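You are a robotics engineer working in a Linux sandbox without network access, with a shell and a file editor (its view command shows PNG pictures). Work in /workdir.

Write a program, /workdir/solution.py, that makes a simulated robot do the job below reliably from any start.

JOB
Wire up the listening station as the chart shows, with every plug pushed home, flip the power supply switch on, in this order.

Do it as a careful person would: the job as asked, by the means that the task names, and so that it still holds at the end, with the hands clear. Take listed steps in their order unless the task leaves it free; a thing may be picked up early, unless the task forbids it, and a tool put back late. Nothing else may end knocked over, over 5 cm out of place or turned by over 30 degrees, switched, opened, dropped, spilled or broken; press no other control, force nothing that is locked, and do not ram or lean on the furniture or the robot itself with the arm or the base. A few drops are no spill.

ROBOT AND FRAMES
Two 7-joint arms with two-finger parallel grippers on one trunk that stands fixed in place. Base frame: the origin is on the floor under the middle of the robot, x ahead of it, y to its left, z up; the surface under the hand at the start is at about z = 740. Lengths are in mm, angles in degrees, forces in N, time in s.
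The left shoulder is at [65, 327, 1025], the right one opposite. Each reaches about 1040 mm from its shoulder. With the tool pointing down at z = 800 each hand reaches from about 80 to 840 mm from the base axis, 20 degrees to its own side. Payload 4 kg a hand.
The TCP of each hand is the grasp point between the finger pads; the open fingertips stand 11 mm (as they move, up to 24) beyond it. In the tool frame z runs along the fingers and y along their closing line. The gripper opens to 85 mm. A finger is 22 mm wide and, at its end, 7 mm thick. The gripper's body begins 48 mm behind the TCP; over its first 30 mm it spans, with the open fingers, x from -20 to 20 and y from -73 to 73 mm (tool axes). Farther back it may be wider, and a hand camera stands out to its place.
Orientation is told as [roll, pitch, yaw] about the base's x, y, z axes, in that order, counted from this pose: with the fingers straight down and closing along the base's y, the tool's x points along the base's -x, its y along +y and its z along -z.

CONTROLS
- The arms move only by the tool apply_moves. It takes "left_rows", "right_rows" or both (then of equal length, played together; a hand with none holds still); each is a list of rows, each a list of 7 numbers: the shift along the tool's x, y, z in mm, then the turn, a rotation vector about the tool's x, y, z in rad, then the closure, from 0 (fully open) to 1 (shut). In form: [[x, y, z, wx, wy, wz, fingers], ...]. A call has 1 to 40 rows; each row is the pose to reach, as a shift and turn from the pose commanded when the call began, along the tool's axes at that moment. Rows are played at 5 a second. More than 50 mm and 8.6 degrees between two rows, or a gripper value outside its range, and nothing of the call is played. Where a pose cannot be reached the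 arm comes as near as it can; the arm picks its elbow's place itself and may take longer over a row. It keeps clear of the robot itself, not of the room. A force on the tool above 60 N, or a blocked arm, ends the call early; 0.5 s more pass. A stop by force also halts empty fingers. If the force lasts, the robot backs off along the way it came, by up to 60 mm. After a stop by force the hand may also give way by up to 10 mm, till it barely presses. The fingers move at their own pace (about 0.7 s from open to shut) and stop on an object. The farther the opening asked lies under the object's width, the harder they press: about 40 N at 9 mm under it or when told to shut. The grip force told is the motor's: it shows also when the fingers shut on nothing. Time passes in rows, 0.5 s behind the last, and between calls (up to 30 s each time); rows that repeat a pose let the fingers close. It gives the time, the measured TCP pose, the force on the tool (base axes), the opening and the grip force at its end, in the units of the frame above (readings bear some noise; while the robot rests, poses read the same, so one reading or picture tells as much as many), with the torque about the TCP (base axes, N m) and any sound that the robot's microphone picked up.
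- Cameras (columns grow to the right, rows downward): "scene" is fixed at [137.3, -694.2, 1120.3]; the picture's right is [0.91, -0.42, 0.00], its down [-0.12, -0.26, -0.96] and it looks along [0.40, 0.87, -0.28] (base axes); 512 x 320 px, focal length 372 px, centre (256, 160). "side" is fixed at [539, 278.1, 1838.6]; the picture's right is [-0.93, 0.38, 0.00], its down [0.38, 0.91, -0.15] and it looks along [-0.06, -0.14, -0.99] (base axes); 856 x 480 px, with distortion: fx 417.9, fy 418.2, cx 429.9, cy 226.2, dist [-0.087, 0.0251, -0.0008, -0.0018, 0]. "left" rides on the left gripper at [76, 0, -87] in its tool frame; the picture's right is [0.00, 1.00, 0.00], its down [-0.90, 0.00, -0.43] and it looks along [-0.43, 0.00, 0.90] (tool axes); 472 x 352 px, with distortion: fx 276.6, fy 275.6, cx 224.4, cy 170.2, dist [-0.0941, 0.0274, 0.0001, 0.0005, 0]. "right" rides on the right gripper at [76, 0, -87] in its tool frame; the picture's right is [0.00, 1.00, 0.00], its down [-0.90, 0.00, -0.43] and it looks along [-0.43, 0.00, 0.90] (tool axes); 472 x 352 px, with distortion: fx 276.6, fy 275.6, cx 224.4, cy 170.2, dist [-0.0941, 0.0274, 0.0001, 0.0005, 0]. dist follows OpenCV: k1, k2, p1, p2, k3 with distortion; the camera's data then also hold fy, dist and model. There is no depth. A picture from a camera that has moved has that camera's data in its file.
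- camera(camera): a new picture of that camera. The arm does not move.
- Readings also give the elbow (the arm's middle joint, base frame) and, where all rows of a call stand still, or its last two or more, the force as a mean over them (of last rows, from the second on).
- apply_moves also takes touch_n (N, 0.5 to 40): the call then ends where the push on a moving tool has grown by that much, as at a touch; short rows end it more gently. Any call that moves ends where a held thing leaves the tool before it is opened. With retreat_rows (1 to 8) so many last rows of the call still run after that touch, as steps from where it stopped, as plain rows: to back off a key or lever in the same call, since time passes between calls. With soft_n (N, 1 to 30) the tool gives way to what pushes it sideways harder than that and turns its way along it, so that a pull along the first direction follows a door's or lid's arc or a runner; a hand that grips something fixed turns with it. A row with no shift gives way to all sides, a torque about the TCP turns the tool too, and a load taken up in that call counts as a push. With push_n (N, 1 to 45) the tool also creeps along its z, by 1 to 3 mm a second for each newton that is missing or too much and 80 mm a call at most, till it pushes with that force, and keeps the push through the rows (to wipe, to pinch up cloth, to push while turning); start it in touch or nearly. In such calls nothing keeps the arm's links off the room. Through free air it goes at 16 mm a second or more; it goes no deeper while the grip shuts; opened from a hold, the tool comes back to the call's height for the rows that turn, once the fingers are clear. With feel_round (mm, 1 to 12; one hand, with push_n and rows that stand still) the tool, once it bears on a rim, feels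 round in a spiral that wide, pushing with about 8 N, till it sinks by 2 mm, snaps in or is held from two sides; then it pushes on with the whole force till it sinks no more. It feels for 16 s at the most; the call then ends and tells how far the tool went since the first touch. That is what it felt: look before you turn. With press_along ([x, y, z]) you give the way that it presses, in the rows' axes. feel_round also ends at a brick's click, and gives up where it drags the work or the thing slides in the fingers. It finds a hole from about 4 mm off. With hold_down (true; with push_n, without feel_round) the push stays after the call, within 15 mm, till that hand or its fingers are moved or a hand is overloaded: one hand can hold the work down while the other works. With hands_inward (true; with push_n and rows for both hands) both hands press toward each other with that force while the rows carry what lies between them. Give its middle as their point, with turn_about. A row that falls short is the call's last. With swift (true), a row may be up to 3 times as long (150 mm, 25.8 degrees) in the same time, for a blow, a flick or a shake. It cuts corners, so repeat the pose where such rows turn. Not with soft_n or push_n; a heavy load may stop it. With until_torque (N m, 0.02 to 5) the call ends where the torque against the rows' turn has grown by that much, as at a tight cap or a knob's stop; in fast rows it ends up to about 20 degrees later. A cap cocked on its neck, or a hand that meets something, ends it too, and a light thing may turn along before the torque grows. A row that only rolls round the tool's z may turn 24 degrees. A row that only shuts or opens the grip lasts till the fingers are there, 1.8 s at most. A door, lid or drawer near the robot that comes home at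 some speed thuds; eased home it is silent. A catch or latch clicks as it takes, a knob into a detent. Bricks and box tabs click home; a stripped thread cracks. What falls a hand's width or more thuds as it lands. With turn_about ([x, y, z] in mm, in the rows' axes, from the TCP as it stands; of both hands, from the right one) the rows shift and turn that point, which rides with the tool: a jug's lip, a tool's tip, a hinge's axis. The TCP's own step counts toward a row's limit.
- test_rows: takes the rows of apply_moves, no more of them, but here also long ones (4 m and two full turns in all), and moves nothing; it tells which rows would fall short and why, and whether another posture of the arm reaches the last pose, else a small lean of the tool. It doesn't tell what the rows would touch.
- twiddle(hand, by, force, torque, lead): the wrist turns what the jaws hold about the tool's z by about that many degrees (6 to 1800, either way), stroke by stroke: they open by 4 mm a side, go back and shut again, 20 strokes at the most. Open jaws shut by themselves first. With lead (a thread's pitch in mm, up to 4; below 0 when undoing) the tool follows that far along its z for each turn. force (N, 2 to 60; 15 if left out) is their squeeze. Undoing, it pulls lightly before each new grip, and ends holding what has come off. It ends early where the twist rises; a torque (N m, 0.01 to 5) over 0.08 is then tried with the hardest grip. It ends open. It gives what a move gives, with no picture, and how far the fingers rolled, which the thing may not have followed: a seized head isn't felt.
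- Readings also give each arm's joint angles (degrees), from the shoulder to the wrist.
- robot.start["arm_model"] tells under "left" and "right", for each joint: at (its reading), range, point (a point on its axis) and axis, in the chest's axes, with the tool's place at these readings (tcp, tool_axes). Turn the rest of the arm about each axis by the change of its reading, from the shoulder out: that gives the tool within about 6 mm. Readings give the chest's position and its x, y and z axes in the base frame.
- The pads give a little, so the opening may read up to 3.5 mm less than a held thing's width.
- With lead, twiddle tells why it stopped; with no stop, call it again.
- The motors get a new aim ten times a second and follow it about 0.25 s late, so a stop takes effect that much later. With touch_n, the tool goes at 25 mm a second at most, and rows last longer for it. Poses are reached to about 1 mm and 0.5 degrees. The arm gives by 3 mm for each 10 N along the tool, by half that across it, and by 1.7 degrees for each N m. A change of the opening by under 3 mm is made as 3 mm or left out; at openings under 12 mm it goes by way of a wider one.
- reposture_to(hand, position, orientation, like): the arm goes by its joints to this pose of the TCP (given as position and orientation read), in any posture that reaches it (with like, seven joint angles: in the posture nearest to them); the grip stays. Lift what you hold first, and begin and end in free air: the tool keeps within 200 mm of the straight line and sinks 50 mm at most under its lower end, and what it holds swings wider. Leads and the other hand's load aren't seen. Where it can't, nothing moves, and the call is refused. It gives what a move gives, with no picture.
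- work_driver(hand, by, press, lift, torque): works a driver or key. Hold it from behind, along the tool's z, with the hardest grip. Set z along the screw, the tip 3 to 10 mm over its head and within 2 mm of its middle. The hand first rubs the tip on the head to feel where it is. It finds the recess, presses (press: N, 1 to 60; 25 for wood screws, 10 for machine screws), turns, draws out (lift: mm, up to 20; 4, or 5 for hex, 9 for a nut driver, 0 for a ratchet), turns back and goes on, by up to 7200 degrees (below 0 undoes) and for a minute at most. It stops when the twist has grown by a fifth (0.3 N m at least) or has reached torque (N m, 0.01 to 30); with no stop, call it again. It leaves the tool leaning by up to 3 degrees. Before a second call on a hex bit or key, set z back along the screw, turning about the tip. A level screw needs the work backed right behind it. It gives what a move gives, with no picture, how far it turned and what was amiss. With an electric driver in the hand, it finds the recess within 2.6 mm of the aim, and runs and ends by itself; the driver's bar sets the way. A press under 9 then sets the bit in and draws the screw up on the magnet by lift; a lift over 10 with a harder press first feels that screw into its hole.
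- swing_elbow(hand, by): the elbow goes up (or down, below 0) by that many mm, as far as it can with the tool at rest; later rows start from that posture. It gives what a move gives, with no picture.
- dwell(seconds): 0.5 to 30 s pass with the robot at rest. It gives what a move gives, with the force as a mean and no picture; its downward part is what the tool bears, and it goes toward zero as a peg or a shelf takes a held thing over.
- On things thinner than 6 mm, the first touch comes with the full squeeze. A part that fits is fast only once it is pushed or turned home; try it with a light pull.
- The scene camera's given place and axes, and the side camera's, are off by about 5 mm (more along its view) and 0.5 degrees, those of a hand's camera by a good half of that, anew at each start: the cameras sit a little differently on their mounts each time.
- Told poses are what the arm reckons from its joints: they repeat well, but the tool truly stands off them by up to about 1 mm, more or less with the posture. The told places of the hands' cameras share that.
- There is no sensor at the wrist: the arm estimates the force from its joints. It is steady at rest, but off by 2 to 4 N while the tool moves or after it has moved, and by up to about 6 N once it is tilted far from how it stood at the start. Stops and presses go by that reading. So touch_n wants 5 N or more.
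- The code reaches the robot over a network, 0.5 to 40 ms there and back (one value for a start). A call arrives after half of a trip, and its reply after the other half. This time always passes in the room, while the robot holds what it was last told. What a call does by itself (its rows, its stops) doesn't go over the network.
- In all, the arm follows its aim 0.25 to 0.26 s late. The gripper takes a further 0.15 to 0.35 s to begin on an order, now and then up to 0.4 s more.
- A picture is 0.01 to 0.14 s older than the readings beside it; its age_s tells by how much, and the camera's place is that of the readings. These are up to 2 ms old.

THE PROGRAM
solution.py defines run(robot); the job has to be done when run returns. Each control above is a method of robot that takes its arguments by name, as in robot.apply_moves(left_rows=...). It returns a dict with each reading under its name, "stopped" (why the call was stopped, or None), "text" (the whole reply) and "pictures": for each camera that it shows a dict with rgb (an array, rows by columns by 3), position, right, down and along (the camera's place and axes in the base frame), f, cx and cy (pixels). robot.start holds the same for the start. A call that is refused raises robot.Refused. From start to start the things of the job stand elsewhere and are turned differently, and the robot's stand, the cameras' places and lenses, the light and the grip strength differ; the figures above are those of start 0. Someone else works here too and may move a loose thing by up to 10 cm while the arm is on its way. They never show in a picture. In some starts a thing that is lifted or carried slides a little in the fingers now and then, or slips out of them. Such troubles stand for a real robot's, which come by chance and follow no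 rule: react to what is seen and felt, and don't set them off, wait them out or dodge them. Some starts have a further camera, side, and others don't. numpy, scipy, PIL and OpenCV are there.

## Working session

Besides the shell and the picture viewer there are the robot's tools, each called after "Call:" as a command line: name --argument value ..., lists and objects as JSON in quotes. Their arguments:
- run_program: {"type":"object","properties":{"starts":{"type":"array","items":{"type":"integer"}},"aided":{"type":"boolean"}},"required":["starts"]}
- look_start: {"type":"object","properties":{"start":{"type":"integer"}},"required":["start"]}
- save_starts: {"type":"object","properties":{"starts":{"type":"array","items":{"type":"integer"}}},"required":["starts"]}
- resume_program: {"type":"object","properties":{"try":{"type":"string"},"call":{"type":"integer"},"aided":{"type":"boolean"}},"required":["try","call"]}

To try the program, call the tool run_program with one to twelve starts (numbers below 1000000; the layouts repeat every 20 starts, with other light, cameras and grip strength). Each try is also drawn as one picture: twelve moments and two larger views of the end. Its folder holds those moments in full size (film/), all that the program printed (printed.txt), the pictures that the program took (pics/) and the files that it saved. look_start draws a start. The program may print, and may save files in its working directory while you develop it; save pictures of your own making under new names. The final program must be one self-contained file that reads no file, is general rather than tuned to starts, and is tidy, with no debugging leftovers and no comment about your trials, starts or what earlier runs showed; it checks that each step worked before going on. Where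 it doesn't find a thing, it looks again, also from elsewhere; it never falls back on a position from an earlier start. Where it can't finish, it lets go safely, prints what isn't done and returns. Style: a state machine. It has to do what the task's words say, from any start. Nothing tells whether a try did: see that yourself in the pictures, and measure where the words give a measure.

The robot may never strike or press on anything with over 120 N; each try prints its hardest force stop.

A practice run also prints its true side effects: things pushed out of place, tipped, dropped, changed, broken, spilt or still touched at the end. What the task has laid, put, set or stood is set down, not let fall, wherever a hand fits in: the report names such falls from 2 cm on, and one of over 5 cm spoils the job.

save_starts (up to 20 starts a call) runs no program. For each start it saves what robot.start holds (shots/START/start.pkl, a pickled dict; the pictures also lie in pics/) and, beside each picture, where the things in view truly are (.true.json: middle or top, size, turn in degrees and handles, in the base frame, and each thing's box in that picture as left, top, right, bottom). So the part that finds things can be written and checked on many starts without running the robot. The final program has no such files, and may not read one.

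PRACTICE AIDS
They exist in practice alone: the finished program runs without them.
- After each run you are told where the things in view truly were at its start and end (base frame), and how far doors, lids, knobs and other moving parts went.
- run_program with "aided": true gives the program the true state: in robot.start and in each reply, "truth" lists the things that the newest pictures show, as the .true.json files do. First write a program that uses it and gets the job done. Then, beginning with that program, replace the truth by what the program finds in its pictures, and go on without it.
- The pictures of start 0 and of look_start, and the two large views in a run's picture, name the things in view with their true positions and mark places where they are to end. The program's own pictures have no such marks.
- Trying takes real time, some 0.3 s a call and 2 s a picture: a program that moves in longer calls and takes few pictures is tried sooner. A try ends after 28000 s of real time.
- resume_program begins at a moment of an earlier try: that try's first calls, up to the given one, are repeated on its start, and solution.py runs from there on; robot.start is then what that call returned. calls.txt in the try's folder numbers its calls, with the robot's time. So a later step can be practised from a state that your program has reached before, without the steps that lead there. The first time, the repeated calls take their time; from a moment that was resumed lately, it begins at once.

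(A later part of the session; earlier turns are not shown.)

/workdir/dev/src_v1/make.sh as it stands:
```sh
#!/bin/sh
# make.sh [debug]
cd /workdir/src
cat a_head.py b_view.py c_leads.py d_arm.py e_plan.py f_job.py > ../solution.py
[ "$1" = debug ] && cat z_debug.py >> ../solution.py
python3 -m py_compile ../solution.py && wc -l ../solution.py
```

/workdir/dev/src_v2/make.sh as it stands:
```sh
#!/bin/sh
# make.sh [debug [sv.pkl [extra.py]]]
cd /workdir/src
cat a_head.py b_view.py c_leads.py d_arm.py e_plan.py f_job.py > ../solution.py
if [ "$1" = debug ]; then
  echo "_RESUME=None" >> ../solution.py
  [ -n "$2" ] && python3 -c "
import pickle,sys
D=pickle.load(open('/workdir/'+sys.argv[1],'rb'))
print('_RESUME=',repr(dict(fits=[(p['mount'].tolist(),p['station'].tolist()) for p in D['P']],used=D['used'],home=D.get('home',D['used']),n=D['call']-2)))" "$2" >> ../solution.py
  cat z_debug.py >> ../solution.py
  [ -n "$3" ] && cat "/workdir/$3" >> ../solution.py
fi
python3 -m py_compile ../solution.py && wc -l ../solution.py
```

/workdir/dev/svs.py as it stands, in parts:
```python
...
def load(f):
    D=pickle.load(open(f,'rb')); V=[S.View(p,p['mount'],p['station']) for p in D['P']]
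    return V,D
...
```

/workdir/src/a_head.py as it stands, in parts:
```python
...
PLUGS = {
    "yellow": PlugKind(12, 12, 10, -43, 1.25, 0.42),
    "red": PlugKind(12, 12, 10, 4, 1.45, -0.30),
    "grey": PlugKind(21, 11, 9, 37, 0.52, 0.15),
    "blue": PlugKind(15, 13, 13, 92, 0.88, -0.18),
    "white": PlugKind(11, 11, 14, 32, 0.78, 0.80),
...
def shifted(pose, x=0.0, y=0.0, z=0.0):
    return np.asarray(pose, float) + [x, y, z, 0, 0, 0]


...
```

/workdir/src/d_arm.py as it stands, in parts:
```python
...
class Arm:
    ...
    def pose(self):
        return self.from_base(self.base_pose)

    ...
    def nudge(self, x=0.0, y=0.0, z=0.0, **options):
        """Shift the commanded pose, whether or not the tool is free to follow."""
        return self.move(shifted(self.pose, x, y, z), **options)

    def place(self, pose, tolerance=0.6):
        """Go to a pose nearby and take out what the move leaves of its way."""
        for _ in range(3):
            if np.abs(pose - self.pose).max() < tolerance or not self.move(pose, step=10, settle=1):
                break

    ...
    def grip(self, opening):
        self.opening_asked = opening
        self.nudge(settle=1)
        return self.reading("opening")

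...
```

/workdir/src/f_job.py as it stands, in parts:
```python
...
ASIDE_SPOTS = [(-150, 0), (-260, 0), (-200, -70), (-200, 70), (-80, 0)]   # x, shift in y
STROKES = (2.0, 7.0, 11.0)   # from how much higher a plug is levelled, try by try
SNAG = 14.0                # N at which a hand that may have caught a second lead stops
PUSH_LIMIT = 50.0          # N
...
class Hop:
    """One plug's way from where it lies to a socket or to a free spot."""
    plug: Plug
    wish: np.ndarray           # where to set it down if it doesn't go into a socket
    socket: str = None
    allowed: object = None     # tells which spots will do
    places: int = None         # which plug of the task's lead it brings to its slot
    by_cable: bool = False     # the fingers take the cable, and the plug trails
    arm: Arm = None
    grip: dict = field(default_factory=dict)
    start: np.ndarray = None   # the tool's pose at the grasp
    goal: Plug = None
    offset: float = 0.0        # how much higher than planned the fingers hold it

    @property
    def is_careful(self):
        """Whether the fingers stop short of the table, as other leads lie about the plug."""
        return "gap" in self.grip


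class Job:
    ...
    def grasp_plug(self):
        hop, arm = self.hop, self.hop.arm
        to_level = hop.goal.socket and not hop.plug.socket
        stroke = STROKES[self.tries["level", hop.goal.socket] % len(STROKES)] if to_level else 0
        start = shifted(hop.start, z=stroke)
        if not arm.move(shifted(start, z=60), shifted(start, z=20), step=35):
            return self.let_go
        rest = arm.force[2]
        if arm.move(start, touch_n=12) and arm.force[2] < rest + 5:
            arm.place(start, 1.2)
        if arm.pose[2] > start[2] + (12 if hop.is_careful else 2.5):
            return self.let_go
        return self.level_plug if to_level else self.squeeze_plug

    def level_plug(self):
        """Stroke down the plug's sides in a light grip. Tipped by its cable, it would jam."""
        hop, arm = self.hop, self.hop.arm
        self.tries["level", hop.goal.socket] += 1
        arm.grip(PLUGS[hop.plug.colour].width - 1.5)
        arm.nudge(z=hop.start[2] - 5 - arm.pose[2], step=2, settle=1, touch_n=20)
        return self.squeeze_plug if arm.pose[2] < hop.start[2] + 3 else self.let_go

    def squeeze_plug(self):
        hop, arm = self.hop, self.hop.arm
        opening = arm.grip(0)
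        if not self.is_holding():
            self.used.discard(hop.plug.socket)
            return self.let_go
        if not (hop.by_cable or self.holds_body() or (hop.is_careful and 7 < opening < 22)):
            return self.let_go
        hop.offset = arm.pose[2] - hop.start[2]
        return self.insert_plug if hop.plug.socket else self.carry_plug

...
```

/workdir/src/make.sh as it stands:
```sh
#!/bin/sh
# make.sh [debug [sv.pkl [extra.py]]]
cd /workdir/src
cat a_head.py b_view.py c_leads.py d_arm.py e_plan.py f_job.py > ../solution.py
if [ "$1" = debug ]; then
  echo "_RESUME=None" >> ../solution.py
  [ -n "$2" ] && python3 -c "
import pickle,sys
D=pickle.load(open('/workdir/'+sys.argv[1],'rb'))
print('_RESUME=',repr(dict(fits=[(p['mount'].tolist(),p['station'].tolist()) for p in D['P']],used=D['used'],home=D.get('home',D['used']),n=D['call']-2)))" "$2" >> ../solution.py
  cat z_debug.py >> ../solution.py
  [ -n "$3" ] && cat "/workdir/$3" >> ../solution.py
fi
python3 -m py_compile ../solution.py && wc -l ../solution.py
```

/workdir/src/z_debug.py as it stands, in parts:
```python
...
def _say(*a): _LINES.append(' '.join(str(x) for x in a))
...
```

View /workdir/runs/029_start24008/film.png

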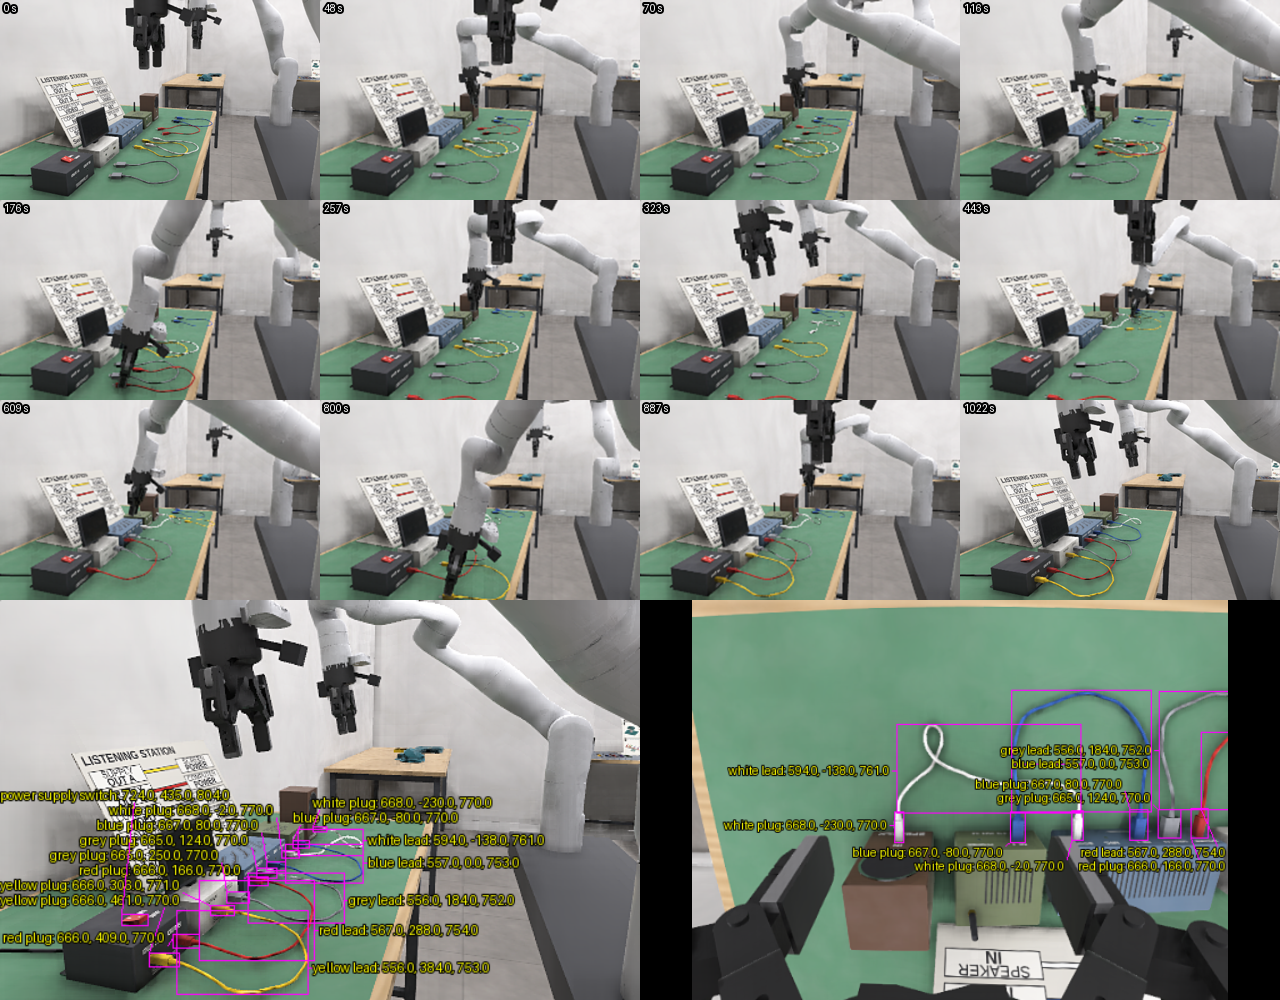

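```bash
cd /workdir; cat > dev/t26.py <<'E'
import sys,pickle,numpy as np
L=pickle.load(open(sys.argv[1]+'/log.pkl','rb'))
for n,k,kw,r in L:
    if int(sys.argv[2])<=n<=int(sys.argv[3]) and k=='apply_moves':
        for h in ('left','right'):
            if h+'_rows' in kw:
                rows=kw[h+'_rows']
                print(n,h,len(rows),np.round(rows[-1][:3],1),'cl',round(rows[-1][6],3),{a:b for a,b in kw.items() if 'rows' not in a},np.round(r[h+'_position'],1),r[h+'_wrist_force'],r[h+'_opening'],r[h+'_grasp_force'],(r['stopped'] or '')[:150])
E
python3 dev/t26.py runs/029_start24008 486 492; echo; python3 dev/t26.py runs/029_start24008 533 539; echo; python3 dev/t26.py runs/029_start24008 547 553; echo;  grep -h 'flat' runs/029_*/dbg.txt | awk '{print $2}' | sort -n | uniq -c | tr '\n' ' '; grep -h 'level_plug' runs/02[6-9]_*/dbg.txt; grep -h -B1 -A1 flat runs/028_start12002/dbg.txt | cut -c1-170
```

```text
487 left 5 [ 34.    1.4 103.6] cl 0.694 {} [587.7 209.9 789.6] [-1.7, 1.3, 0.9] 26.0 0.2 
488 left 1 [ 5.7 -0.5 19.5] cl 0.694 {'touch_n': 12} [587.8 208.9 769. ] [-0.6, 1.3, 1.1] 26.0 0.1 
489 left 2 [0. 0. 0.] cl 0.876 {} [587.7 208.8 768.9] [-0.3, 1.4, 1.0] 12.0 17.1 
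490 left 5 [1.7 0.  6.4] cl 0.876 {'touch_n': 20} [587.5 208.7 768.4] [-4.3, 2.6, 11.2] 12.0 17.0 
491 left 2 [0. 0. 0.] cl 1.0 {} [587.7 208.6 768.4] [-4.1, 2.5, 11.7] 12.0 43.5 
492 left 18 [-90.5 242.5  -0.5] cl 1.0 {} [636.  461.9 785.9] [-2.4, 1.6, 1.5] 12.0 43.2 

534 left 5 [33.2 -0.6 99. ] cl 0.694 {} [526.2 455.7 794.3] [-1.7, 1.1, -0.2] 26.5 0.1 
535 left 1 [ 5.8  1.  19.1] cl 0.694 {'touch_n': 12} [524.5 455.5 774.1] [-0.8, 1.9, 0.6] 26.5 0.1 
536 left 2 [0. 0. 0.] cl 0.876 {} [524.8 457.  774.4] [-0.9, 1.6, 0.2] 12.0 17.1 
537 left 8 [ 3.1 -0.1 11.7] cl 0.876 {'touch_n': 20} [525.4 457.2 771.9] [-0.8, 1.8, 0.1] 12.0 16.4 stopped in row 8 (left hand): the force on the tool changed by as much as was asked; the commanded pose now lies on the row's line, as far along as th
538 left 2 [0. 0. 0.] cl 0.741 {} [525.4 457.2 771.9] [-1.0, 1.7, 0.3] 22.5 0.0 
539 left 1 [ -3.1   0.  -11.6] cl 0.741 {} [525.3 457.5 784.2] [-1.0, 2.4, -1.4] 22.5 0.0 

548 left 5 [34.6  0.2 95. ] cl 0.694 {} [524.2 457.1 798. ] [-0.4, 1.1, 1.7] 25.6 0.1 
549 left 1 [ 4.   0.  19.3] cl 0.694 {'touch_n': 12} [526.1 457.5 778.6] [-1.4, 1.0, 2.3] 25.6 0.0 
550 left 2 [0. 0. 0.] cl 0.876 {} [526.1 457.5 778.7] [-1.5, 1.0, 2.3] 10.7 0.1 
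551 left 10 [ 4.2 -0.1 15.8] cl 0.876 {'touch_n': 20} [526.5 457.8 772.9] [-1.7, 0.8, 0.7] 12.0 18.9 stopped in row 10 (left hand): the force on the tool changed by as much as was asked; the commanded pose now lies on the row's line, as far along as t
552 left 2 [0. 0. 0.] cl 0.741 {} [526.5 457.8 772.9] [-1.4, 0.7, 0.8] 22.1 0.1 
553 left 1 [ -3.2   0.1 -11.6] cl 0.741 {} [526.6 457.5 784.4] [-1.1, 0.7, -1.1] 22.1 0.1 

      1 -0.3       1 -0.2       1 -0.1       1 0.1       2 0.4       3 0.6       2 0.7       2 0.8       2 1.0       2 1.1       3 1.2       6 1.3       4 1.4       7 1.5       8 1.6       9 1.7       7 1.8      15 1.9       8 2.0       6 2.1       8 2.2       6 2.3       6 2.4       5 2.5       3 2.6       1 2.7       1 2.8       1 3.0  780s #537    grasp -> level_plug let_go opening 12.0 dz 4.6 F [-1, 2, 0]
 798s #551    grasp -> level_plug let_go opening 12.0 dz 5.6 F [-2, 1, 1]
545s sv389 h5  | None red [-67, -89, 10] -> computer power l   t87
      flat 1.4 [-3, 3, 11] 11.9
      push True dy -0.8 yz [0.6, 0.9] yaw 0 tilt 89 [(1.2, -16, 2, 3, 'S'), (1.3, -26, 5, 5), (0.9, -1, -2, 1)]
576s sv415 h6  | None red [-74, -25, 41] -> supply out B l   t90
      flat 1.7 [-3, 1, 14] 11.9
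      push True dy -0.1 yz [1.0, 0.9] yaw 0 tilt 90 [(1.2, -11, 0, 3, 'S'), (1.3, -20, 1, 6), (1.0, -1, -2, 0)]
--
646s sv470 h7  | None grey [-76, -81, -26] -> computer video l   t85
      flat -0.2 [-3, 2, 9] 21.2
      push True dy -0.6 yz [0.8, 0.9] yaw 0 tilt 89 [(-0.5, -20, 5, 3, 'S'), (-0.4, -26, 5, 3), (-0.7, -2, 2, 0)]
--
704s sv508 h8  | None grey [-68, -186, 0] -> screen video l   t89
      flat 1.4 [-1, 1, 11] 20.9
      push True dy -0.2 yz [-0.7, 0.9] yaw 0 tilt 90 [(0.2, -20, 1, 3, 'S'), (0.4, -30, 4, 6), (-0.1, -2, -1, -2)]
731s sv531 h9  | None white [-233, -436, 22] -> computer sound r   t65
      flat -1.1 [-4, -1, 13] 10.8
      push False dy -0.3 yz [-0.6, 6.3] yaw 0 tilt 68 [(-10.6, -15, -1, 4), (-10.3, -24, -2, 5), (-9.8, -33, -2, 7), (-4.7, -32, -3, 7), (2.0, -28, -2, 8), (7.1, -29, -1,
--
774s sv562 h9  | None white [-131, -427, -12] -> computer sound r   t65
      flat -0.2 [-7, -2, 12] 11.2
      push True dy -0.3 yz [-0.6, 1.3] yaw 0 tilt 86 [(-10.2, -15, -1, 6), (-5.2, -15, -1, 4), (-5.0, -24, -2, 6), (-4.5, -30, -1, 4), (-4.1, -37, -1, 4), (7.0, -24, 2, -
```

```bash
cd /workdir; python3 - <<'E'
p='src/f_job.py'; s=open(p).read()
old="""        arm.nudge(z=hop.start[2] - 5 - arm.pose[2], step=2, settle=1, touch_n=20)
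"""
new="""        arm.nudge(z=-4 - 1.5 * max(arm.pose[2] - hop.start[2], 2), step=2, settle=1, touch_n=30)
"""
assert old in s; s=s.replace(old,new); open(p,'w').write(s)
E
cat > dev/x_strokes.py <<'E'

class _Cycle(tuple):
    n=0
    def __getitem__(s,k):
        _Cycle.n+=1; v=(7.0,11.0)[_Cycle.n%2]; _say('      stroke',v); return v
STROKES=_Cycle((1,2,3))
E
python3 dev/callno.py runs/029_start24008 313; src/make.sh debug runs/029_start24008/sv_313.pkl dev/x_strokes.py; cat dev/callno.py
```

```text
1521 ../solution.py
import pickle,sys
d,n=sys.argv[1],int(sys.argv[2])
L=pickle.load(open(f'/workdir/runs/{d}/log.pkl','rb')); total=len(open(f'/workdir/runs/{d}/calls.txt').readlines())
print(d,'resume at call',total-len(L)+[x[0] for x in L].index(n)+1-2,'refused',L[-1][0]-L[0][0]+1-len(L))Traceback (most recent call last):
  File "/workdir/dev/callno.py", line 3, in <module>
    L=pickle.load(open(f'/workdir/runs/{d}/log.pkl','rb')); total=len(open(f'/workdir/runs/{d}/calls.txt').readlines())
                  ~~~~^^^^^^^^^^^^^^^^^^^^^^^^^^^^^^^^^^^
FileNotFoundError: [Errno 2] No such file or directory: '/workdir/runs/runs/029_start24008/log.pkl'
```

```bash
cd /workdir; python3 dev/callno.py 029_start24008 313;  python3 dev/callno.py 025_start12002 388
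```

```text
029_start24008 resume at call 311 refused 0
025_start12002 resume at call 386 refused 0
```

Call:
resume_program --try "029_start24008" --call 311 --aided true

```text
start 24008: the program ran to its end; ended at 1332 s after 612 calls; force stops 0; side effects: none; picture: runs/030_start24008/film.png
truly, at the start (base frame, mm): yellow lead middle [512.0, 143.0, 742.0]; yellow plug middle [625.0, 169.0, 746.0], turned -95.0 degrees; yellow plug middle [619.0, 101.0, 746.0], turned -96.0 degrees; red lead middle [498.0, -101.0, 742.0]; red plug middle [567.0, -8.0, 746.0], turned -53.0 degrees; red plug middle [607.0, -63.0, 746.0], turned -53.0 degrees; grey lead middle [509.0, 314.0, 742.0]; grey plug middle [605.0, 378.0, 745.0], turned -74.0 degrees; grey plug middle [624.0, 313.0, 745.0], turned -74.0 degrees; blue lead middle [452.0, -232.0, 743.0]; blue plug middle [565.0, -202.0, 746.0], turned -92.0 degrees; blue plug middle [562.0, -270.0, 746.0], turned -92.0 degrees; white lead middle [479.0, 113.0, 743.0]; white plug middle [595.0, 135.0, 745.0], turned -93.0 degrees; white plug middle [587.0, 67.0, 745.0], turned -98.0 degrees; power supply switch middle [722.0, 435.0, 804.0], turned to -12.0 degrees (shut -12.0, open 12.0)
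truly, at the end (base frame, mm): yellow lead middle [555.0, 386.0, 760.0]; yellow plug middle [666.0, 461.0, 770.0], turned -90.0 degrees; yellow plug middle [666.0, 306.0, 770.0], turned 68.0 degrees; red lead middle [567.0, 289.0, 754.0]; red plug middle [666.0, 409.0, 770.0], turned -89.0 degrees; red plug middle [666.0, 166.0, 770.0], turned -91.0 degrees; grey lead middle [556.0, 184.0, 752.0]; grey plug middle [665.0, 250.0, 770.0], turned -90.0 degrees; grey plug middle [665.0, 124.0, 770.0], turned -90.0 degrees; blue lead middle [557.0, 0.0, 753.0]; blue plug middle [667.0, 80.0, 770.0], turned -90.0 degrees; blue plug middle [667.0, -80.0, 770.0], turned -90.0 degrees; white lead middle [607.0, -133.0, 768.0]; white plug middle [668.0, -2.0, 770.0], turned 91.0 degrees; white plug middle [668.0, -230.0, 770.0], turned 89.0 degrees; power supply switch middle [724.0, 435.0, 804.0], turned to 12.0 degrees (shut -12.0, open 12.0)
truly, parts that move: power supply switch turns from -12 (shut) to 12 (open) degrees: -12 at the start, -12 to 12 on the way, 12 at the end
hops 36 clasps 0 switch 2 odd 39
483s #321    grasp -> level_plug let_go opening 20.8 dz 7.2 F [-2, 1, 0]
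505s #336    grasp -> squeeze_plug carry_plug opening 20.8 dz 2.9 F [-5, 1, 18]
586s #396    grasp -> level_plug let_go opening 12.0 dz 5.1 F [-8, -1, 22]
635s #432    grasp -> level_plug let_go opening 12.0 dz 5.0 F [-7, 3, 25]
768s #532    grasp -> level_plug let_go opening 12.0 dz 3.9 F [-9, 4, 24]
849s #586    grasp -> level_plug let_go opening 12.0 dz 4.5 F [-8, 2, 24]
Wired up and switched on.
```

```bash
cd /workdir; cut -c1-200 runs/030_start24008/dbg.txt
```

```text
476s sv314 h2  | None grey [-55, -122, 17] -> computer video l   t90
      stroke 11.0
 483s #321    grasp -> level_plug let_go opening 20.8 dz 7.2 F [-2, 1, 0]
496s sv328 h2  | None grey [-55, -123, 18] -> computer video l   t90
      stroke 7.0
      flat 2.9 [-5, 1, 18] 20.8
 505s #336    grasp -> squeeze_plug carry_plug opening 20.8 dz 2.9 F [-5, 1, 18]
      push True dy -0.3 yz [0.4, -0.8] yaw 0 tilt 89 [(0.9, -23, 2, 4, 'S'), (1.1, -32, 4, 5), (0.6, -3, 0, -1)]
529s sv352 h3  | None grey [-74, -61, 42] -> screen video l   t90
      stroke 11.0
      flat -0.0 [-5, 2, 16] 20.8
      push True dy 0.0 yz [0.9, 0.2] yaw 0 tilt 90 [(0.6, -15, 2, 1, 'S'), (0.7, -25, 3, 4), (0.3, -5, 1, 0)]
558s sv374 h4  | None red [-68, 54, 1] -> [-100, -134, 0] l  
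579s sv389 h4  | None red [-68, 121, 33] -> supply out B l   t90
      stroke 7.0
 586s #396    grasp -> level_plug let_go opening 12.0 dz 5.1 F [-8, -1, 22]
598s sv403 h4 [('yellow', [-172, -655], 0.54)] | None red [-69, 121, 33] -> supply out B l   t90
      stroke 11.0
      flat 2.0 [-6, 0, 19] 12.0
      push True dy -0.1 yz [0.6, 0.2] yaw 0 tilt 90 [(0.8, -16, 1, 1, 'S'), (1.0, -26, 1, 5), (0.5, -3, 1, 0)]
628s sv425 h5  | None red [-99, -134, -24] -> computer power l   t90
      stroke 7.0
 635s #432    grasp -> level_plug let_go opening 12.0 dz 5.0 F [-7, 3, 25]
647s sv439 h5  | None red [-98, -133, -24] -> computer power l   t90
      stroke 11.0
      flat 1.6 [-6, 2, 25] 12.0
      push True dy -0.4 yz [0.2, 0.2] yaw 0 tilt 89 [(2.6, -19, 3, 0, 'S'), (3.1, -27, 4, 2), (2.6, -3, 2, -2)]
679s sv465 h6  | None yellow [-171, -654, -7] -> [-148, -425, 0] r  
699s sv480 h6  | None yellow [-75, -716, -45] -> [-116, -491, 0] r  
719s sv495 h6  | None yellow [-144, -428, 36] -> [-84, -224, 0] l  
740s sv510 h6  | None yellow [-110, -484, -41] -> [-132, -283, -25] l  
761s sv525 h6  | None yellow [-84, -225, 9] -> supply out A l   t84
      stroke 7.0
 768s #532    grasp -> level_plug let_go opening 12.0 dz 3.9 F [-9, 4, 24]
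779s sv539 h6  | None yellow [-84, -225, 4] -> supply out A l   t85
      stroke 11.0
      flat -0.9 [-6, 3, 19] 12.0
      push True dy -0.3 yz [0.2, 0.2] yaw 0 tilt 90 [(0.7, -24, -1, 3, 'S'), (0.8, -33, 0, 5), (0.2, -2, 2, 0)]
813s sv564 h7  | None yellow [-121, -270, -69] -> [-68, -130, 0] l {'tilt': 0, 'gap': 5.0, 'along': -2} 
842s sv579 h7  | None yellow [-68, -130, -1] -> screen power l   t87
      stroke 7.0
 849s #586    grasp -> level_plug let_go opening 12.0 dz 4.5 F [-8, 2, 24]
860s sv593 h7  | None yellow [-67, -129, -3] -> screen power l   t87
      stroke 11.0
 868s #600    grasp -> level_plug let_go opening 12.0 dz 3.6 F [-7, 2, 24]
876s sv607 h7  | None yellow [-66, -128, -3] -> screen power l  choose_cable
 876s #607 choose_cable -> inspect_plug
879s sv607 h7  | None yellow~ [-182, -135, -23] -> [-156, -41, 25] l  
 884s #612    grasp -> squeeze_plug carry_plug opening 2.7 dz -0.5 F [-1, 1, 2]
 892s #613    carry -> set_down opening 2.7 F [-2, 2, 2]
905s sv621 h7  | None yellow [-62, -88, -46] -> screen power l   t90
      stroke 7.0
      flat 3.0 [-4, 3, 18] 12.0
 914s #629    grasp -> squeeze_plug carry_plug opening 12.0 dz 2.9 F [-4, 3, 19]
      push True dy 0.3 yz [-0.1, 0.2] yaw 156 tilt 90 [(0.1, -16, 2, 1, 'S'), (1.6, -25, 2, 4), (1.0, -3, 1, 1)]
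935s sv644 h8  | None blue [-68, -814, -5] -> [-124, -565, 0] r  
957s sv659 h8  | None blue [-72, -876, -57] -> [-172, -647, 0] r  
976s sv674 h8  | None blue [-122, -568, 38] -> computer net r   t90
      stroke 11.0
 984s #681    grasp -> level_plug let_go opening 14.7 dz 4.7 F [-6, -4, 30]
994s sv688 h8  | None blue [-121, -568, 37] -> computer net r   t90
      stroke 7.0
1000s #695    grasp -> level_plug let_go opening 14.7 dz 5.4 F [-7, -4, 24]
1008s sv702 h8  | None blue [-120, -569, 36] -> computer net r  choose_cable
1008s #702 choose_cable -> inspect_plug
1011s sv702 h8  | None blue~ [-225, -606, 19] -> [-188, -556, 0] r  
1016s #707    grasp -> squeeze_plug carry_plug opening 2.3 dz -0.7 F [1, -1, 1]
1023s #708    carry -> set_down opening 2.3 F [0, -1, 0]
1036s sv716 h8  | None blue [-75, -579, 3] -> computer net l  choose_cable
1036s #718 choose_cable -> inspect_plug
1041s sv716 h8  | None blue~ [-200, -556, 0] -> [-188, -506, 0] r  
1045s #723    grasp -> squeeze_plug carry_plug opening 1.3 dz 0.7 F [0, -1, 1]
1052s #724    carry -> set_down opening 1.3 F [0, -1, 0]
1066s sv732 h8  | None blue [-79, -570, -23] -> computer net l  choose_cable
1066s #734 choose_cable -> inspect_plug
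1070s sv732 h8  | None blue~ [-152, -522, -43] -> [-188, -464, 0] r  
1074s #739    grasp -> squeeze_plug carry_plug opening 2.1 dz 0.2 F [-1, 0, 0]
1082s #740    carry -> set_down opening 1.7 F [1, 0, 0]
1095s sv748 h8  | None blue [-112, -513, -23] -> computer net l   t90
      stroke 11.0
1103s #755    grasp -> level_plug let_go opening 14.7 dz 5.9 F [-8, 7, 24]
1115s sv762 h8  | None blue [-112, -513, -21] -> computer net l   t90
      stroke 7.0
1121s #769    grasp -> level_plug let_go opening 14.7 dz 6.2 F [-7, 7, 21]
1130s sv776 h8  | None blue [-113, -511, -18] -> computer net l  choose_cable
1130s #776 choose_cable -> inspect_plug
1133s sv776 h8  | None blue~ [-220, -466, 4] -> [-188, -424, 0] l  
1138s #781    grasp -> squeeze_plug carry_plug opening 2.3 dz 0.1 F [-1, 1, 3]
1145s #782    carry -> set_down opening 2.1 F [-1, 1, 1]
1157s sv790 h8  | None blue [-99, -502, -39] -> computer net l   t90
      stroke 11.0
      flat -1.0 [-6, 6, 14] 14.7
      push True dy 0.0 yz [-0.6, 0.2] yaw 0 tilt 90 [(1.1, -14, 1, 3, 'S'), (1.2, -23, 3, 4), (1.0, -3, 0, -2)]
1185s sv812 h9  | None blue [-156, -635, -75] -> [-116, -514, 0] r {'tilt': 0, 'gap': 5.0, 'along': -2} 
1211s sv827 h9  | None blue [-113, -514, -8] -> receiver net r   t90
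      stroke 7.0
1218s #834    grasp -> level_plug let_go opening 15.1 dz 5.1 F [-7, -4, 21]
1229s sv841 h9  | None blue [-112, -514, -9] -> receiver net r   t90
      stroke 11.0
1236s #848    grasp -> level_plug let_go opening 15.1 dz 5.2 F [-7, -4, 25]
1244s sv855 h9  | None blue [-113, -515, -9] -> receiver net r  choose_cable
1244s #855 choose_cable -> inspect_plug
1247s sv855 h9  | None blue~ [-181, -512, 1] -> [-164, -562, 0] r  
1251s #860    grasp -> squeeze_plug carry_plug opening 1.3 dz 0.3 F [-1, 0, 1]
1258s #861    carry -> set_down opening 1.3 F [0, -1, 0]
1268s sv869 h9  | None blue [-92, -557, -21] -> receiver net r   t90
      stroke 7.0
1275s #876    grasp -> level_plug let_go opening 15.1 dz 5.5 F [-9, -4, 23]
1287s sv883 h9  | None blue [-92, -557, -21] -> receiver net r   t90
      stroke 11.0
      flat 1.7 [-5, -2, 18] 14.7
      push True dy 0.0 yz [0.4, 0.1] yaw 0 tilt 89 [(0.9, -12, -2, 1, 'S'), (1.0, -22, -3, 2), (0.7, -4, 1, -3)]
1311s #905 sv905 h10 
1315s #907 inspect_switch -> press_switch
      ! call 917 None [] click
1327s #920 press_switch -> inspect_switch
1332s #923 inspect_switch -> None
```

```bash
cd /workdir; python3 - <<'E'
p='src/f_job.py'; s=open(p).read()
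def rep(old,new):
    global s
    assert old in s, old; s=s.replace(old,new)
rep("""STROKES = (2.0, 7.0, 11.0)   # from how much higher a plug is levelled, try by try
""","""STROKES = [(2,), (8, 5, 2), (11, 8, 5, 2)]   # heights from which a plug is levelled, try by try
""")
rep("""    goal: Plug = None
    offset""","""    goal: Plug = None
    strokes: list = None       # heights that are left from which to level it
    offset""")
rep("""        to_level = hop.goal.socket and not hop.plug.socket
        stroke = STROKES[self.tries["level", hop.goal.socket] % len(STROKES)] if to_level else 0
        start = shifted(hop.start, z=stroke)
""","""        to_level = hop.goal.socket and not hop.plug.socket
        hop.strokes = list(STROKES[self.tries["insert", hop.goal.socket] % len(STROKES)])
        start = shifted(hop.start, z=hop.strokes.pop(0) if to_level else 0)
""")
i=s.index("    def level_plug(self):"); j=s.index("    def squeeze_plug(self):")
s=s[:i]+'''    def level_plug(self):
        """Press the plug flat on the table in a light grip. Tipped by its cable, it would jam.

        If that leaves the fingers too high up on it, they open and begin again lower down.
        """
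        hop, arm = self.hop, self.hop.arm
        width = PLUGS[hop.plug.colour].width
        arm.grip(width - 1.5)
        arm.nudge(z=hop.start[2] - 5 - arm.pose[2], step=2, settle=1, touch_n=20)
        if arm.pose[2] < hop.start[2] + 3.3:
            return self.squeeze_plug
        if not hop.strokes:
            return self.let_go
        arm.grip(width + 10)
        arm.place(shifted(hop.start, z=hop.strokes.pop(0)), 1.0)
        return self.level_plug

'''+s[j:]
open(p,'w').write(s)
E
cat > dev/x_strokes.py <<'E'

class _Cycle(tuple):
    n=0
    def __getitem__(s,k):
        _Cycle.n+=1; return ((8,5,2),(11,8,5,2))[_Cycle.n%2]
STROKES=_Cycle((1,2,3))
E
src/make.sh debug runs/029_start24008/sv_313.pkl dev/x_strokes.py
```

```text
1531 ../solution.py
```

Call:
resume_program --try "029_start24008" --call 311 --aided true

```text
start 24008: the program ran to its end; ended at 993 s after 392 calls; force stops 0; side effects: none; picture: runs/031_start24008/film.png
truly, at the start (base frame, mm): yellow lead middle [512.0, 143.0, 742.0]; yellow plug middle [625.0, 169.0, 746.0], turned -95.0 degrees; yellow plug middle [619.0, 101.0, 746.0], turned -96.0 degrees; red lead middle [498.0, -101.0, 742.0]; red plug middle [567.0, -8.0, 746.0], turned -53.0 degrees; red plug middle [607.0, -63.0, 746.0], turned -53.0 degrees; grey lead middle [509.0, 314.0, 742.0]; grey plug middle [605.0, 378.0, 745.0], turned -74.0 degrees; grey plug middle [624.0, 313.0, 745.0], turned -74.0 degrees; blue lead middle [452.0, -232.0, 743.0]; blue plug middle [565.0, -202.0, 746.0], turned -92.0 degrees; blue plug middle [562.0, -270.0, 746.0], turned -92.0 degrees; white lead middle [479.0, 113.0, 743.0]; white plug middle [595.0, 135.0, 745.0], turned -93.0 degrees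; white plug middle [587.0, 67.0, 745.0], turned -98.0 degrees; power supply switch middle [722.0, 435.0, 804.0], turned to -12.0 degrees (shut -12.0, open 12.0)
truly, at the end (base frame, mm): yellow lead middle [556.0, 383.0, 753.0]; yellow plug middle [666.0, 461.0, 770.0], turned -90.0 degrees; yellow plug middle [665.0, 306.0, 771.0], turned -90.0 degrees; red lead middle [566.0, 288.0, 754.0]; red plug middle [666.0, 409.0, 770.0], turned -90.0 degrees; red plug middle [666.0, 166.0, 770.0], turned -90.0 degrees; grey lead middle [556.0, 184.0, 753.0]; grey plug middle [665.0, 250.0, 770.0], turned -89.0 degrees; grey plug middle [665.0, 124.0, 770.0], turned -91.0 degrees; blue lead middle [557.0, 0.0, 753.0]; blue plug middle [667.0, 80.0, 770.0], turned -90.0 degrees; blue plug middle [667.0, -80.0, 770.0], turned -91.0 degrees; white lead middle [594.0, -138.0, 762.0]; white plug middle [668.0, -2.0, 770.0], turned 91.0 degrees; white plug middle [668.0, -230.0, 770.0], turned 89.0 degrees; power supply switch middle [724.0, 435.0, 804.0], turned to 12.0 degrees (shut -12.0, open 12.0)
truly, parts that move: power supply switch turns from -12 (shut) to 12 (open) degrees: -12 at the start, -12 to 12 on the way, 12 at the end
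hops 16 clasps 0 switch 2 odd 1
! call 350 stopped in row 2 (left hand): the held thing left the tool; the commanded pose is now the measured one [] None
Wired up and switched on.
```

```bash
cd /workdir; cut -c1-200 runs/031_start24008/dbg.txt; src/make.sh debug runs/025_start12002/sv_388.pkl
```

```text
475s sv314 h2  | None grey [-55, -123, 17] -> computer video l   t90
      flat 8.0 [-2, 1, -1] 31.3
      flat 0.3 [-1, 2, 8] 20.8
      push True dy -0.3 yz [0.4, 0.2] yaw 0 tilt 89 [(1.9, -22, 3, 4, 'S'), (2.1, -31, 4, 3), (1.5, -6, 2, 0)]
516s sv344 h3  | None grey [-73, -60, 42] -> screen video l   t90
      ! call 350 stopped in row 2 (left hand): the held thing left the tool; the commanded pose is now the measured one [] None
      flat -1.1 [-2, 2, 0] 21.2
      push True dy -0.2 yz [-0.1, 0.2] yaw 0 tilt 90 [(0.4, -16, 2, 1, 'S'), (0.5, -24, 3, 4), (0.1, -3, 2, 0)]
546s sv366 h4  | None red [-68, 54, 1] -> [-100, -134, 0] l  
568s sv381 h4  | None red [-68, 121, 33] -> supply out B l   t90
      flat 5.9 [-1, 1, 1] 22.1
      flat -1.2 [-1, 3, 5] 22.5
      flat -1.2 [-5, 2, 10] 12.0
      push True dy 0.0 yz [-0.4, 0.2] yaw 0 tilt 91 [(-2.3, -11, 2, 1, 'S'), (-1.5, -19, 1, 3), (-2.0, -3, 2, -1)]
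611s sv414 h5  | None red [-98, -133, -24] -> computer power l   t90
      flat 7.9 [-1, 1, 0] 22.1
      flat 5.5 [-2, 1, 0] 22.1
      flat 2.1 [-1, 1, 1] 22.1
      flat 2.2 [-5, 1, 14] 12.0
      push True dy -0.1 yz [0.2, 0.2] yaw 0 tilt 90 [(1.2, -24, 2, 2, 'S'), (1.4, -33, 3, 4), (0.9, -5, 0, 0)]
655s sv449 h6  | None yellow [-171, -654, -6] -> [-148, -425, 0] r  
676s sv464 h6  | None yellow [-76, -717, -45] -> [-116, -490, 0] r  
696s sv479 h6  | None yellow [-144, -428, 36] -> [-212, -192, 0] l  
718s sv494 h6  | None yellow [-118, -484, -46] -> [-220, -257, 0] l  
739s sv509 h6  | None yellow [-208, -198, 30] -> supply out A l   t90
      flat 4.6 [-2, 1, 2] 22.5
      flat 1.8 [-7, 4, 19] 12.0
      push True dy -0.4 yz [0.2, 0.2] yaw 0 tilt 89 [(0.3, -24, 0, 4, 'S'), (0.5, -34, -1, 6), (0.0, -3, 1, 0)]
776s sv537 h7  | None yellow [-204, -250, -82] -> [-68, -130, 0] l {'tilt': 0, 'gap': 5.0, 'along': -2} 
806s sv552 h7  | None yellow [-67, -128, -6] -> screen power l   t87
      flat 5.2 [-2, 1, 2] 22.1
      flat -1.4 [-1, 1, 1] 22.1
      flat -1.2 [-3, 2, 8] 12.0
      push True dy 0.2 yz [-0.1, 0.2] yaw 0 tilt 88 [(-1.4, -19, 1, 2, 'S'), (-1.3, -30, 2, 4), (-1.7, -6, 1, 0)]
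844s sv583 h8  | None blue [-68, -814, -5] -> [-124, -566, 0] r  
864s sv598 h8  | None blue [-73, -876, -58] -> [-172, -648, 0] r  
886s sv615 h8  | None blue [-122, -569, 34] -> computer net r   t90
      flat 7.6 [-1, 1, 0] 25.2
      flat 5.1 [-1, 0, 0] 25.2
      flat 0.4 [0, 1, 0] 25.2
      flat 0.2 [-1, -1, 10] 15.1
      push True dy 0.0 yz [1.0, 0.1] yaw 0 tilt 90 [(-1.7, -18, -4, 3, 'S'), (-1.6, -26, -5, 4), (-1.9, -5, -2, 0)]
935s sv652 h9  | None blue [-161, -639, -75] -> receiver net r   t90
      flat 4.5 [0, -2, 0] 25.2
      flat 0.5 [-1, -1, 0] 25.2
      flat 0.2 [-3, -2, 9] 15.1
      push True dy 0.1 yz [0.4, 0.1] yaw 0 tilt 90 [(1.0, -10, 0, 0, 'S'), (1.4, -20, -2, 3), (1.0, -2, 0, -2)]
 975s #686 sv686 h10 
 978s #688 inspect_switch -> press_switch
      ! call 695 None [] click
 989s #700 press_switch -> inspect_switch
 993s #703 inspect_switch -> None
1525 ../solution.py
```

Call:
resume_program --try "025_start12002" --call 386 --aided true

```text
start 12002: the program ran to its end; ended at 943 s after 300 calls; force stops 0; side effects: none; picture: runs/032_start12002/film.png
truly, at the start (base frame, mm): yellow lead middle [457.0, 134.0, 742.0]; yellow plug middle [572.0, 131.0, 746.0], turned -108.0 degrees; yellow plug middle [551.0, 67.0, 746.0], turned -108.0 degrees; red lead middle [401.0, -252.0, 742.0]; red plug middle [516.0, -256.0, 746.0], turned -109.0 degrees; red plug middle [494.0, -321.0, 746.0], turned -109.0 degrees; grey lead middle [481.0, 300.0, 742.0]; grey plug middle [591.0, 333.0, 745.0], turned -90.0 degrees; grey plug middle [590.0, 265.0, 745.0], turned -90.0 degrees; blue lead middle [466.0, -476.0, 743.0]; blue plug middle [534.0, -381.0, 746.0], turned -53.0 degrees; blue plug middle [576.0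, -435.0, 746.0], turned -53.0 degrees; white lead middle [382.0, -83.0, 742.0]; white plug middle [484.0, -25.0, 745.0], turned -77.0 degrees; white plug middle [499.0, -91.0, 745.0], turned -77.0 degrees; power supply switch middle [672.0, 235.0, 804.0], turned to -12.0 degrees (shut -12.0, open 12.0)
truly, at the end (base frame, mm): yellow lead middle [507.0, 188.0, 751.0]; yellow plug middle [615.0, 261.0, 769.0], turned -89.0 degrees; yellow plug middle [615.0, 107.0, 769.0], turned -91.0 degrees; red lead middle [517.0, 86.0, 753.0]; red plug middle [616.0, 209.0, 770.0], turned -90.0 degrees; red plug middle [616.0, -33.0, 770.0], turned -91.0 degrees; grey lead middle [506.0, -15.0, 753.0]; grey plug middle [615.0, 50.0, 770.0], turned -90.0 degrees; grey plug middle [615.0, -76.0, 770.0], turned -91.0 degrees; blue lead middle [508.0, -205.0, 751.0]; blue plug middle [617.0, -120.0, 770.0], turned -89.0 degrees; blue plug middle [617.0, -279.0, 770.0], turned -90.0 degrees; white lead middle [519.0, -329.0, 753.0]; white plug middle [618.0, -202.0, 770.0], turned -90.0 degrees; white plug middle [618.0, -430.0, 770.0], turned -90.0 degrees; power supply switch middle [673.0, 235.0, 804.0], turned to 12.0 degrees (shut -12.0, open 12.0)
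truly, parts that move: power supply switch turns from -12 (shut) to 12 (open) degrees: -12 at the start, -12 to 12 on the way, 12 at the end
hops 12 clasps 0 switch 2 odd 8
push False dy -0.3 yz [0.4, 5.3] yaw 0 tilt 68 [(-10.0, -15, -1, 3), (-9.7, -22, 0, 5), (-9.3, -29, -1, 4), (-6.8, -34, 0, 6), (6.7, -22, 1, 5), (6.1,
755s #549 set_aside -> set_down
push False dy -0.3 yz [-0.6, 1.3] yaw 0 tilt 85 [(-9.8, -14, -1, 6), (-4.2, -13, -1, 4), (-4.1, -21, 0, 4), (-3.7, -29, -1, 5), (-2.9, -36, -2, 4), (0
799s #579 set_aside -> set_down
push False dy -0.4 yz [-0.6, -0.7] yaw 0 tilt 87 [(-11.4, -17, -2, 4), (-11.0, -26, -3, 6), (-10.7, -32, -2, 4), (-7.1, -35, -3, 5), (6.6, -22, 0, 6),
846s #610 set_aside -> set_down
Wired up and switched on.
```

```bash
cd /workdir; cut -c1-260 runs/032_start12002/dbg.txt
```

```text
545s sv389 h5  | None red [-67, -89, 10] -> computer power l   t87
      flat 1.4 [-3, 3, 11] 11.9
      push True dy -0.8 yz [-0.4, 0.9] yaw 0 tilt 89 [(1.2, -17, 1, 2, 'S'), (1.3, -25, 3, 3), (0.9, -4, 0, 1)]
574s sv413 h6  | None red [-74, -25, 41] -> supply out B l   t90
      flat 1.5 [-2, 1, 12] 11.9
      push True dy -0.3 yz [-0.0, 0.9] yaw 0 tilt 90 [(1.5, -9, 0, 2, 'S'), (1.9, -18, 2, 4), (1.6, -1, -1, -1)]
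603s sv437 h7  | None grey [-67, 155, 12] -> [-76, -82, 0] l  
624s sv452 h7  | None grey [-68, 213, 51] -> [-124, -8, 0] l  
643s sv467 h7  | None grey [-75, -81, -27] -> computer video l   t85
      flat -0.3 [-3, 1, 10] 20.9
      push True dy -0.4 yz [0.8, -0.1] yaw 0 tilt 90 [(-0.1, -16, 2, 1, 'S'), (0.2, -24, 4, 4), (-0.5, 0, -3, -1)]
672s sv490 h8  | None grey [-117, -23, 69] -> [-68, -186, 0] l {'tilt': 0, 'gap': 5.0, 'along': -2} 
699s sv505 h8  | None grey [-68, -186, 0] -> screen video l   t89
      flat 1.3 [-2, 1, 11] 20.9
      push True dy -0.3 yz [0.3, 0.9] yaw 0 tilt 90 [(-0.3, -21, 2, 4, 'S'), (-0.1, -30, 4, 5), (-0.6, -2, 1, 2)]
726s sv528 h9  | None white [-232, -436, 22] -> computer sound r   t65
      flat -1.2 [-3, -3, 11] 10.8
      push False dy -0.3 yz [0.4, 5.3] yaw 0 tilt 68 [(-10.0, -15, -1, 3), (-9.7, -22, 0, 5), (-9.3, -29, -1, 4), (-6.8, -34, 0, 6), (6.7, -22, 1, 5), (6.1, -3, 2, 0)]
 755s #549 set_aside -> set_down
766s sv557 h9  | None white [-132, -429, -9] -> computer sound r   t65
      flat 0.8 [-10, 0, 14] 11.2
      push False dy -0.3 yz [-0.6, 1.3] yaw 0 tilt 85 [(-9.8, -14, -1, 6), (-4.2, -13, -1, 4), (-4.1, -21, 0, 4), (-3.7, -29, -1, 5), (-2.9, -36, -2, 4), (0.3, -39, 0, 2), (7.3, -33, -1, -2), (6.1, -4, -1, 0)]
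 799s #579 set_aside -> set_down
811s sv587 h9  | None white [-224, -423, 11] -> computer sound r   t71
      flat 1.5 [-7, -2, 19] 11.2
      push False dy -0.4 yz [-0.6, -0.7] yaw 0 tilt 87 [(-11.4, -17, -2, 4), (-11.0, -26, -3, 6), (-10.7, -32, -2, 4), (-7.1, -35, -3, 5), (6.6, -22, 0, 6), (6.1, -3, 0, 0)]
 846s #610 set_aside -> set_down
857s sv618 h9  | None white [-213, -505, -5] -> computer sound r   t73
      flat -0.8 [-4, 0, 11] 10.8
      push False dy -0.3 yz [-0.6, 1.3] yaw 0 tilt 80 [(-10.9, -18, -2, 5), (-10.6, -25, -2, 7), (-10.3, -32, -3, 6), (-9.4, -36, -2, 5), (0.6, -29, 0, 4), (1.0, -35, 0, 2), (6.9, -35, 2, 0), (5.8, -3, 2, -3)]
 890s #640 set_aside -> set_down
901s sv648 h9  | None white [-221, -410, 20] -> computer sound r   t72
      flat 0.1 [-4, -2, 14] 10.8
      push True dy -0.3 yz [0.4, 0.3] yaw 0 tilt 89 [(2.1, -20, 0, 2, 'S'), (2.2, -27, -1, 2), (1.8, -2, 1, -3)]
 928s #671 sv671 h10 
 930s #673 inspect_switch -> press_switch
      ! call 679 None [] click
 940s #683 press_switch -> inspect_switch
 943s #686 inspect_switch -> None
```

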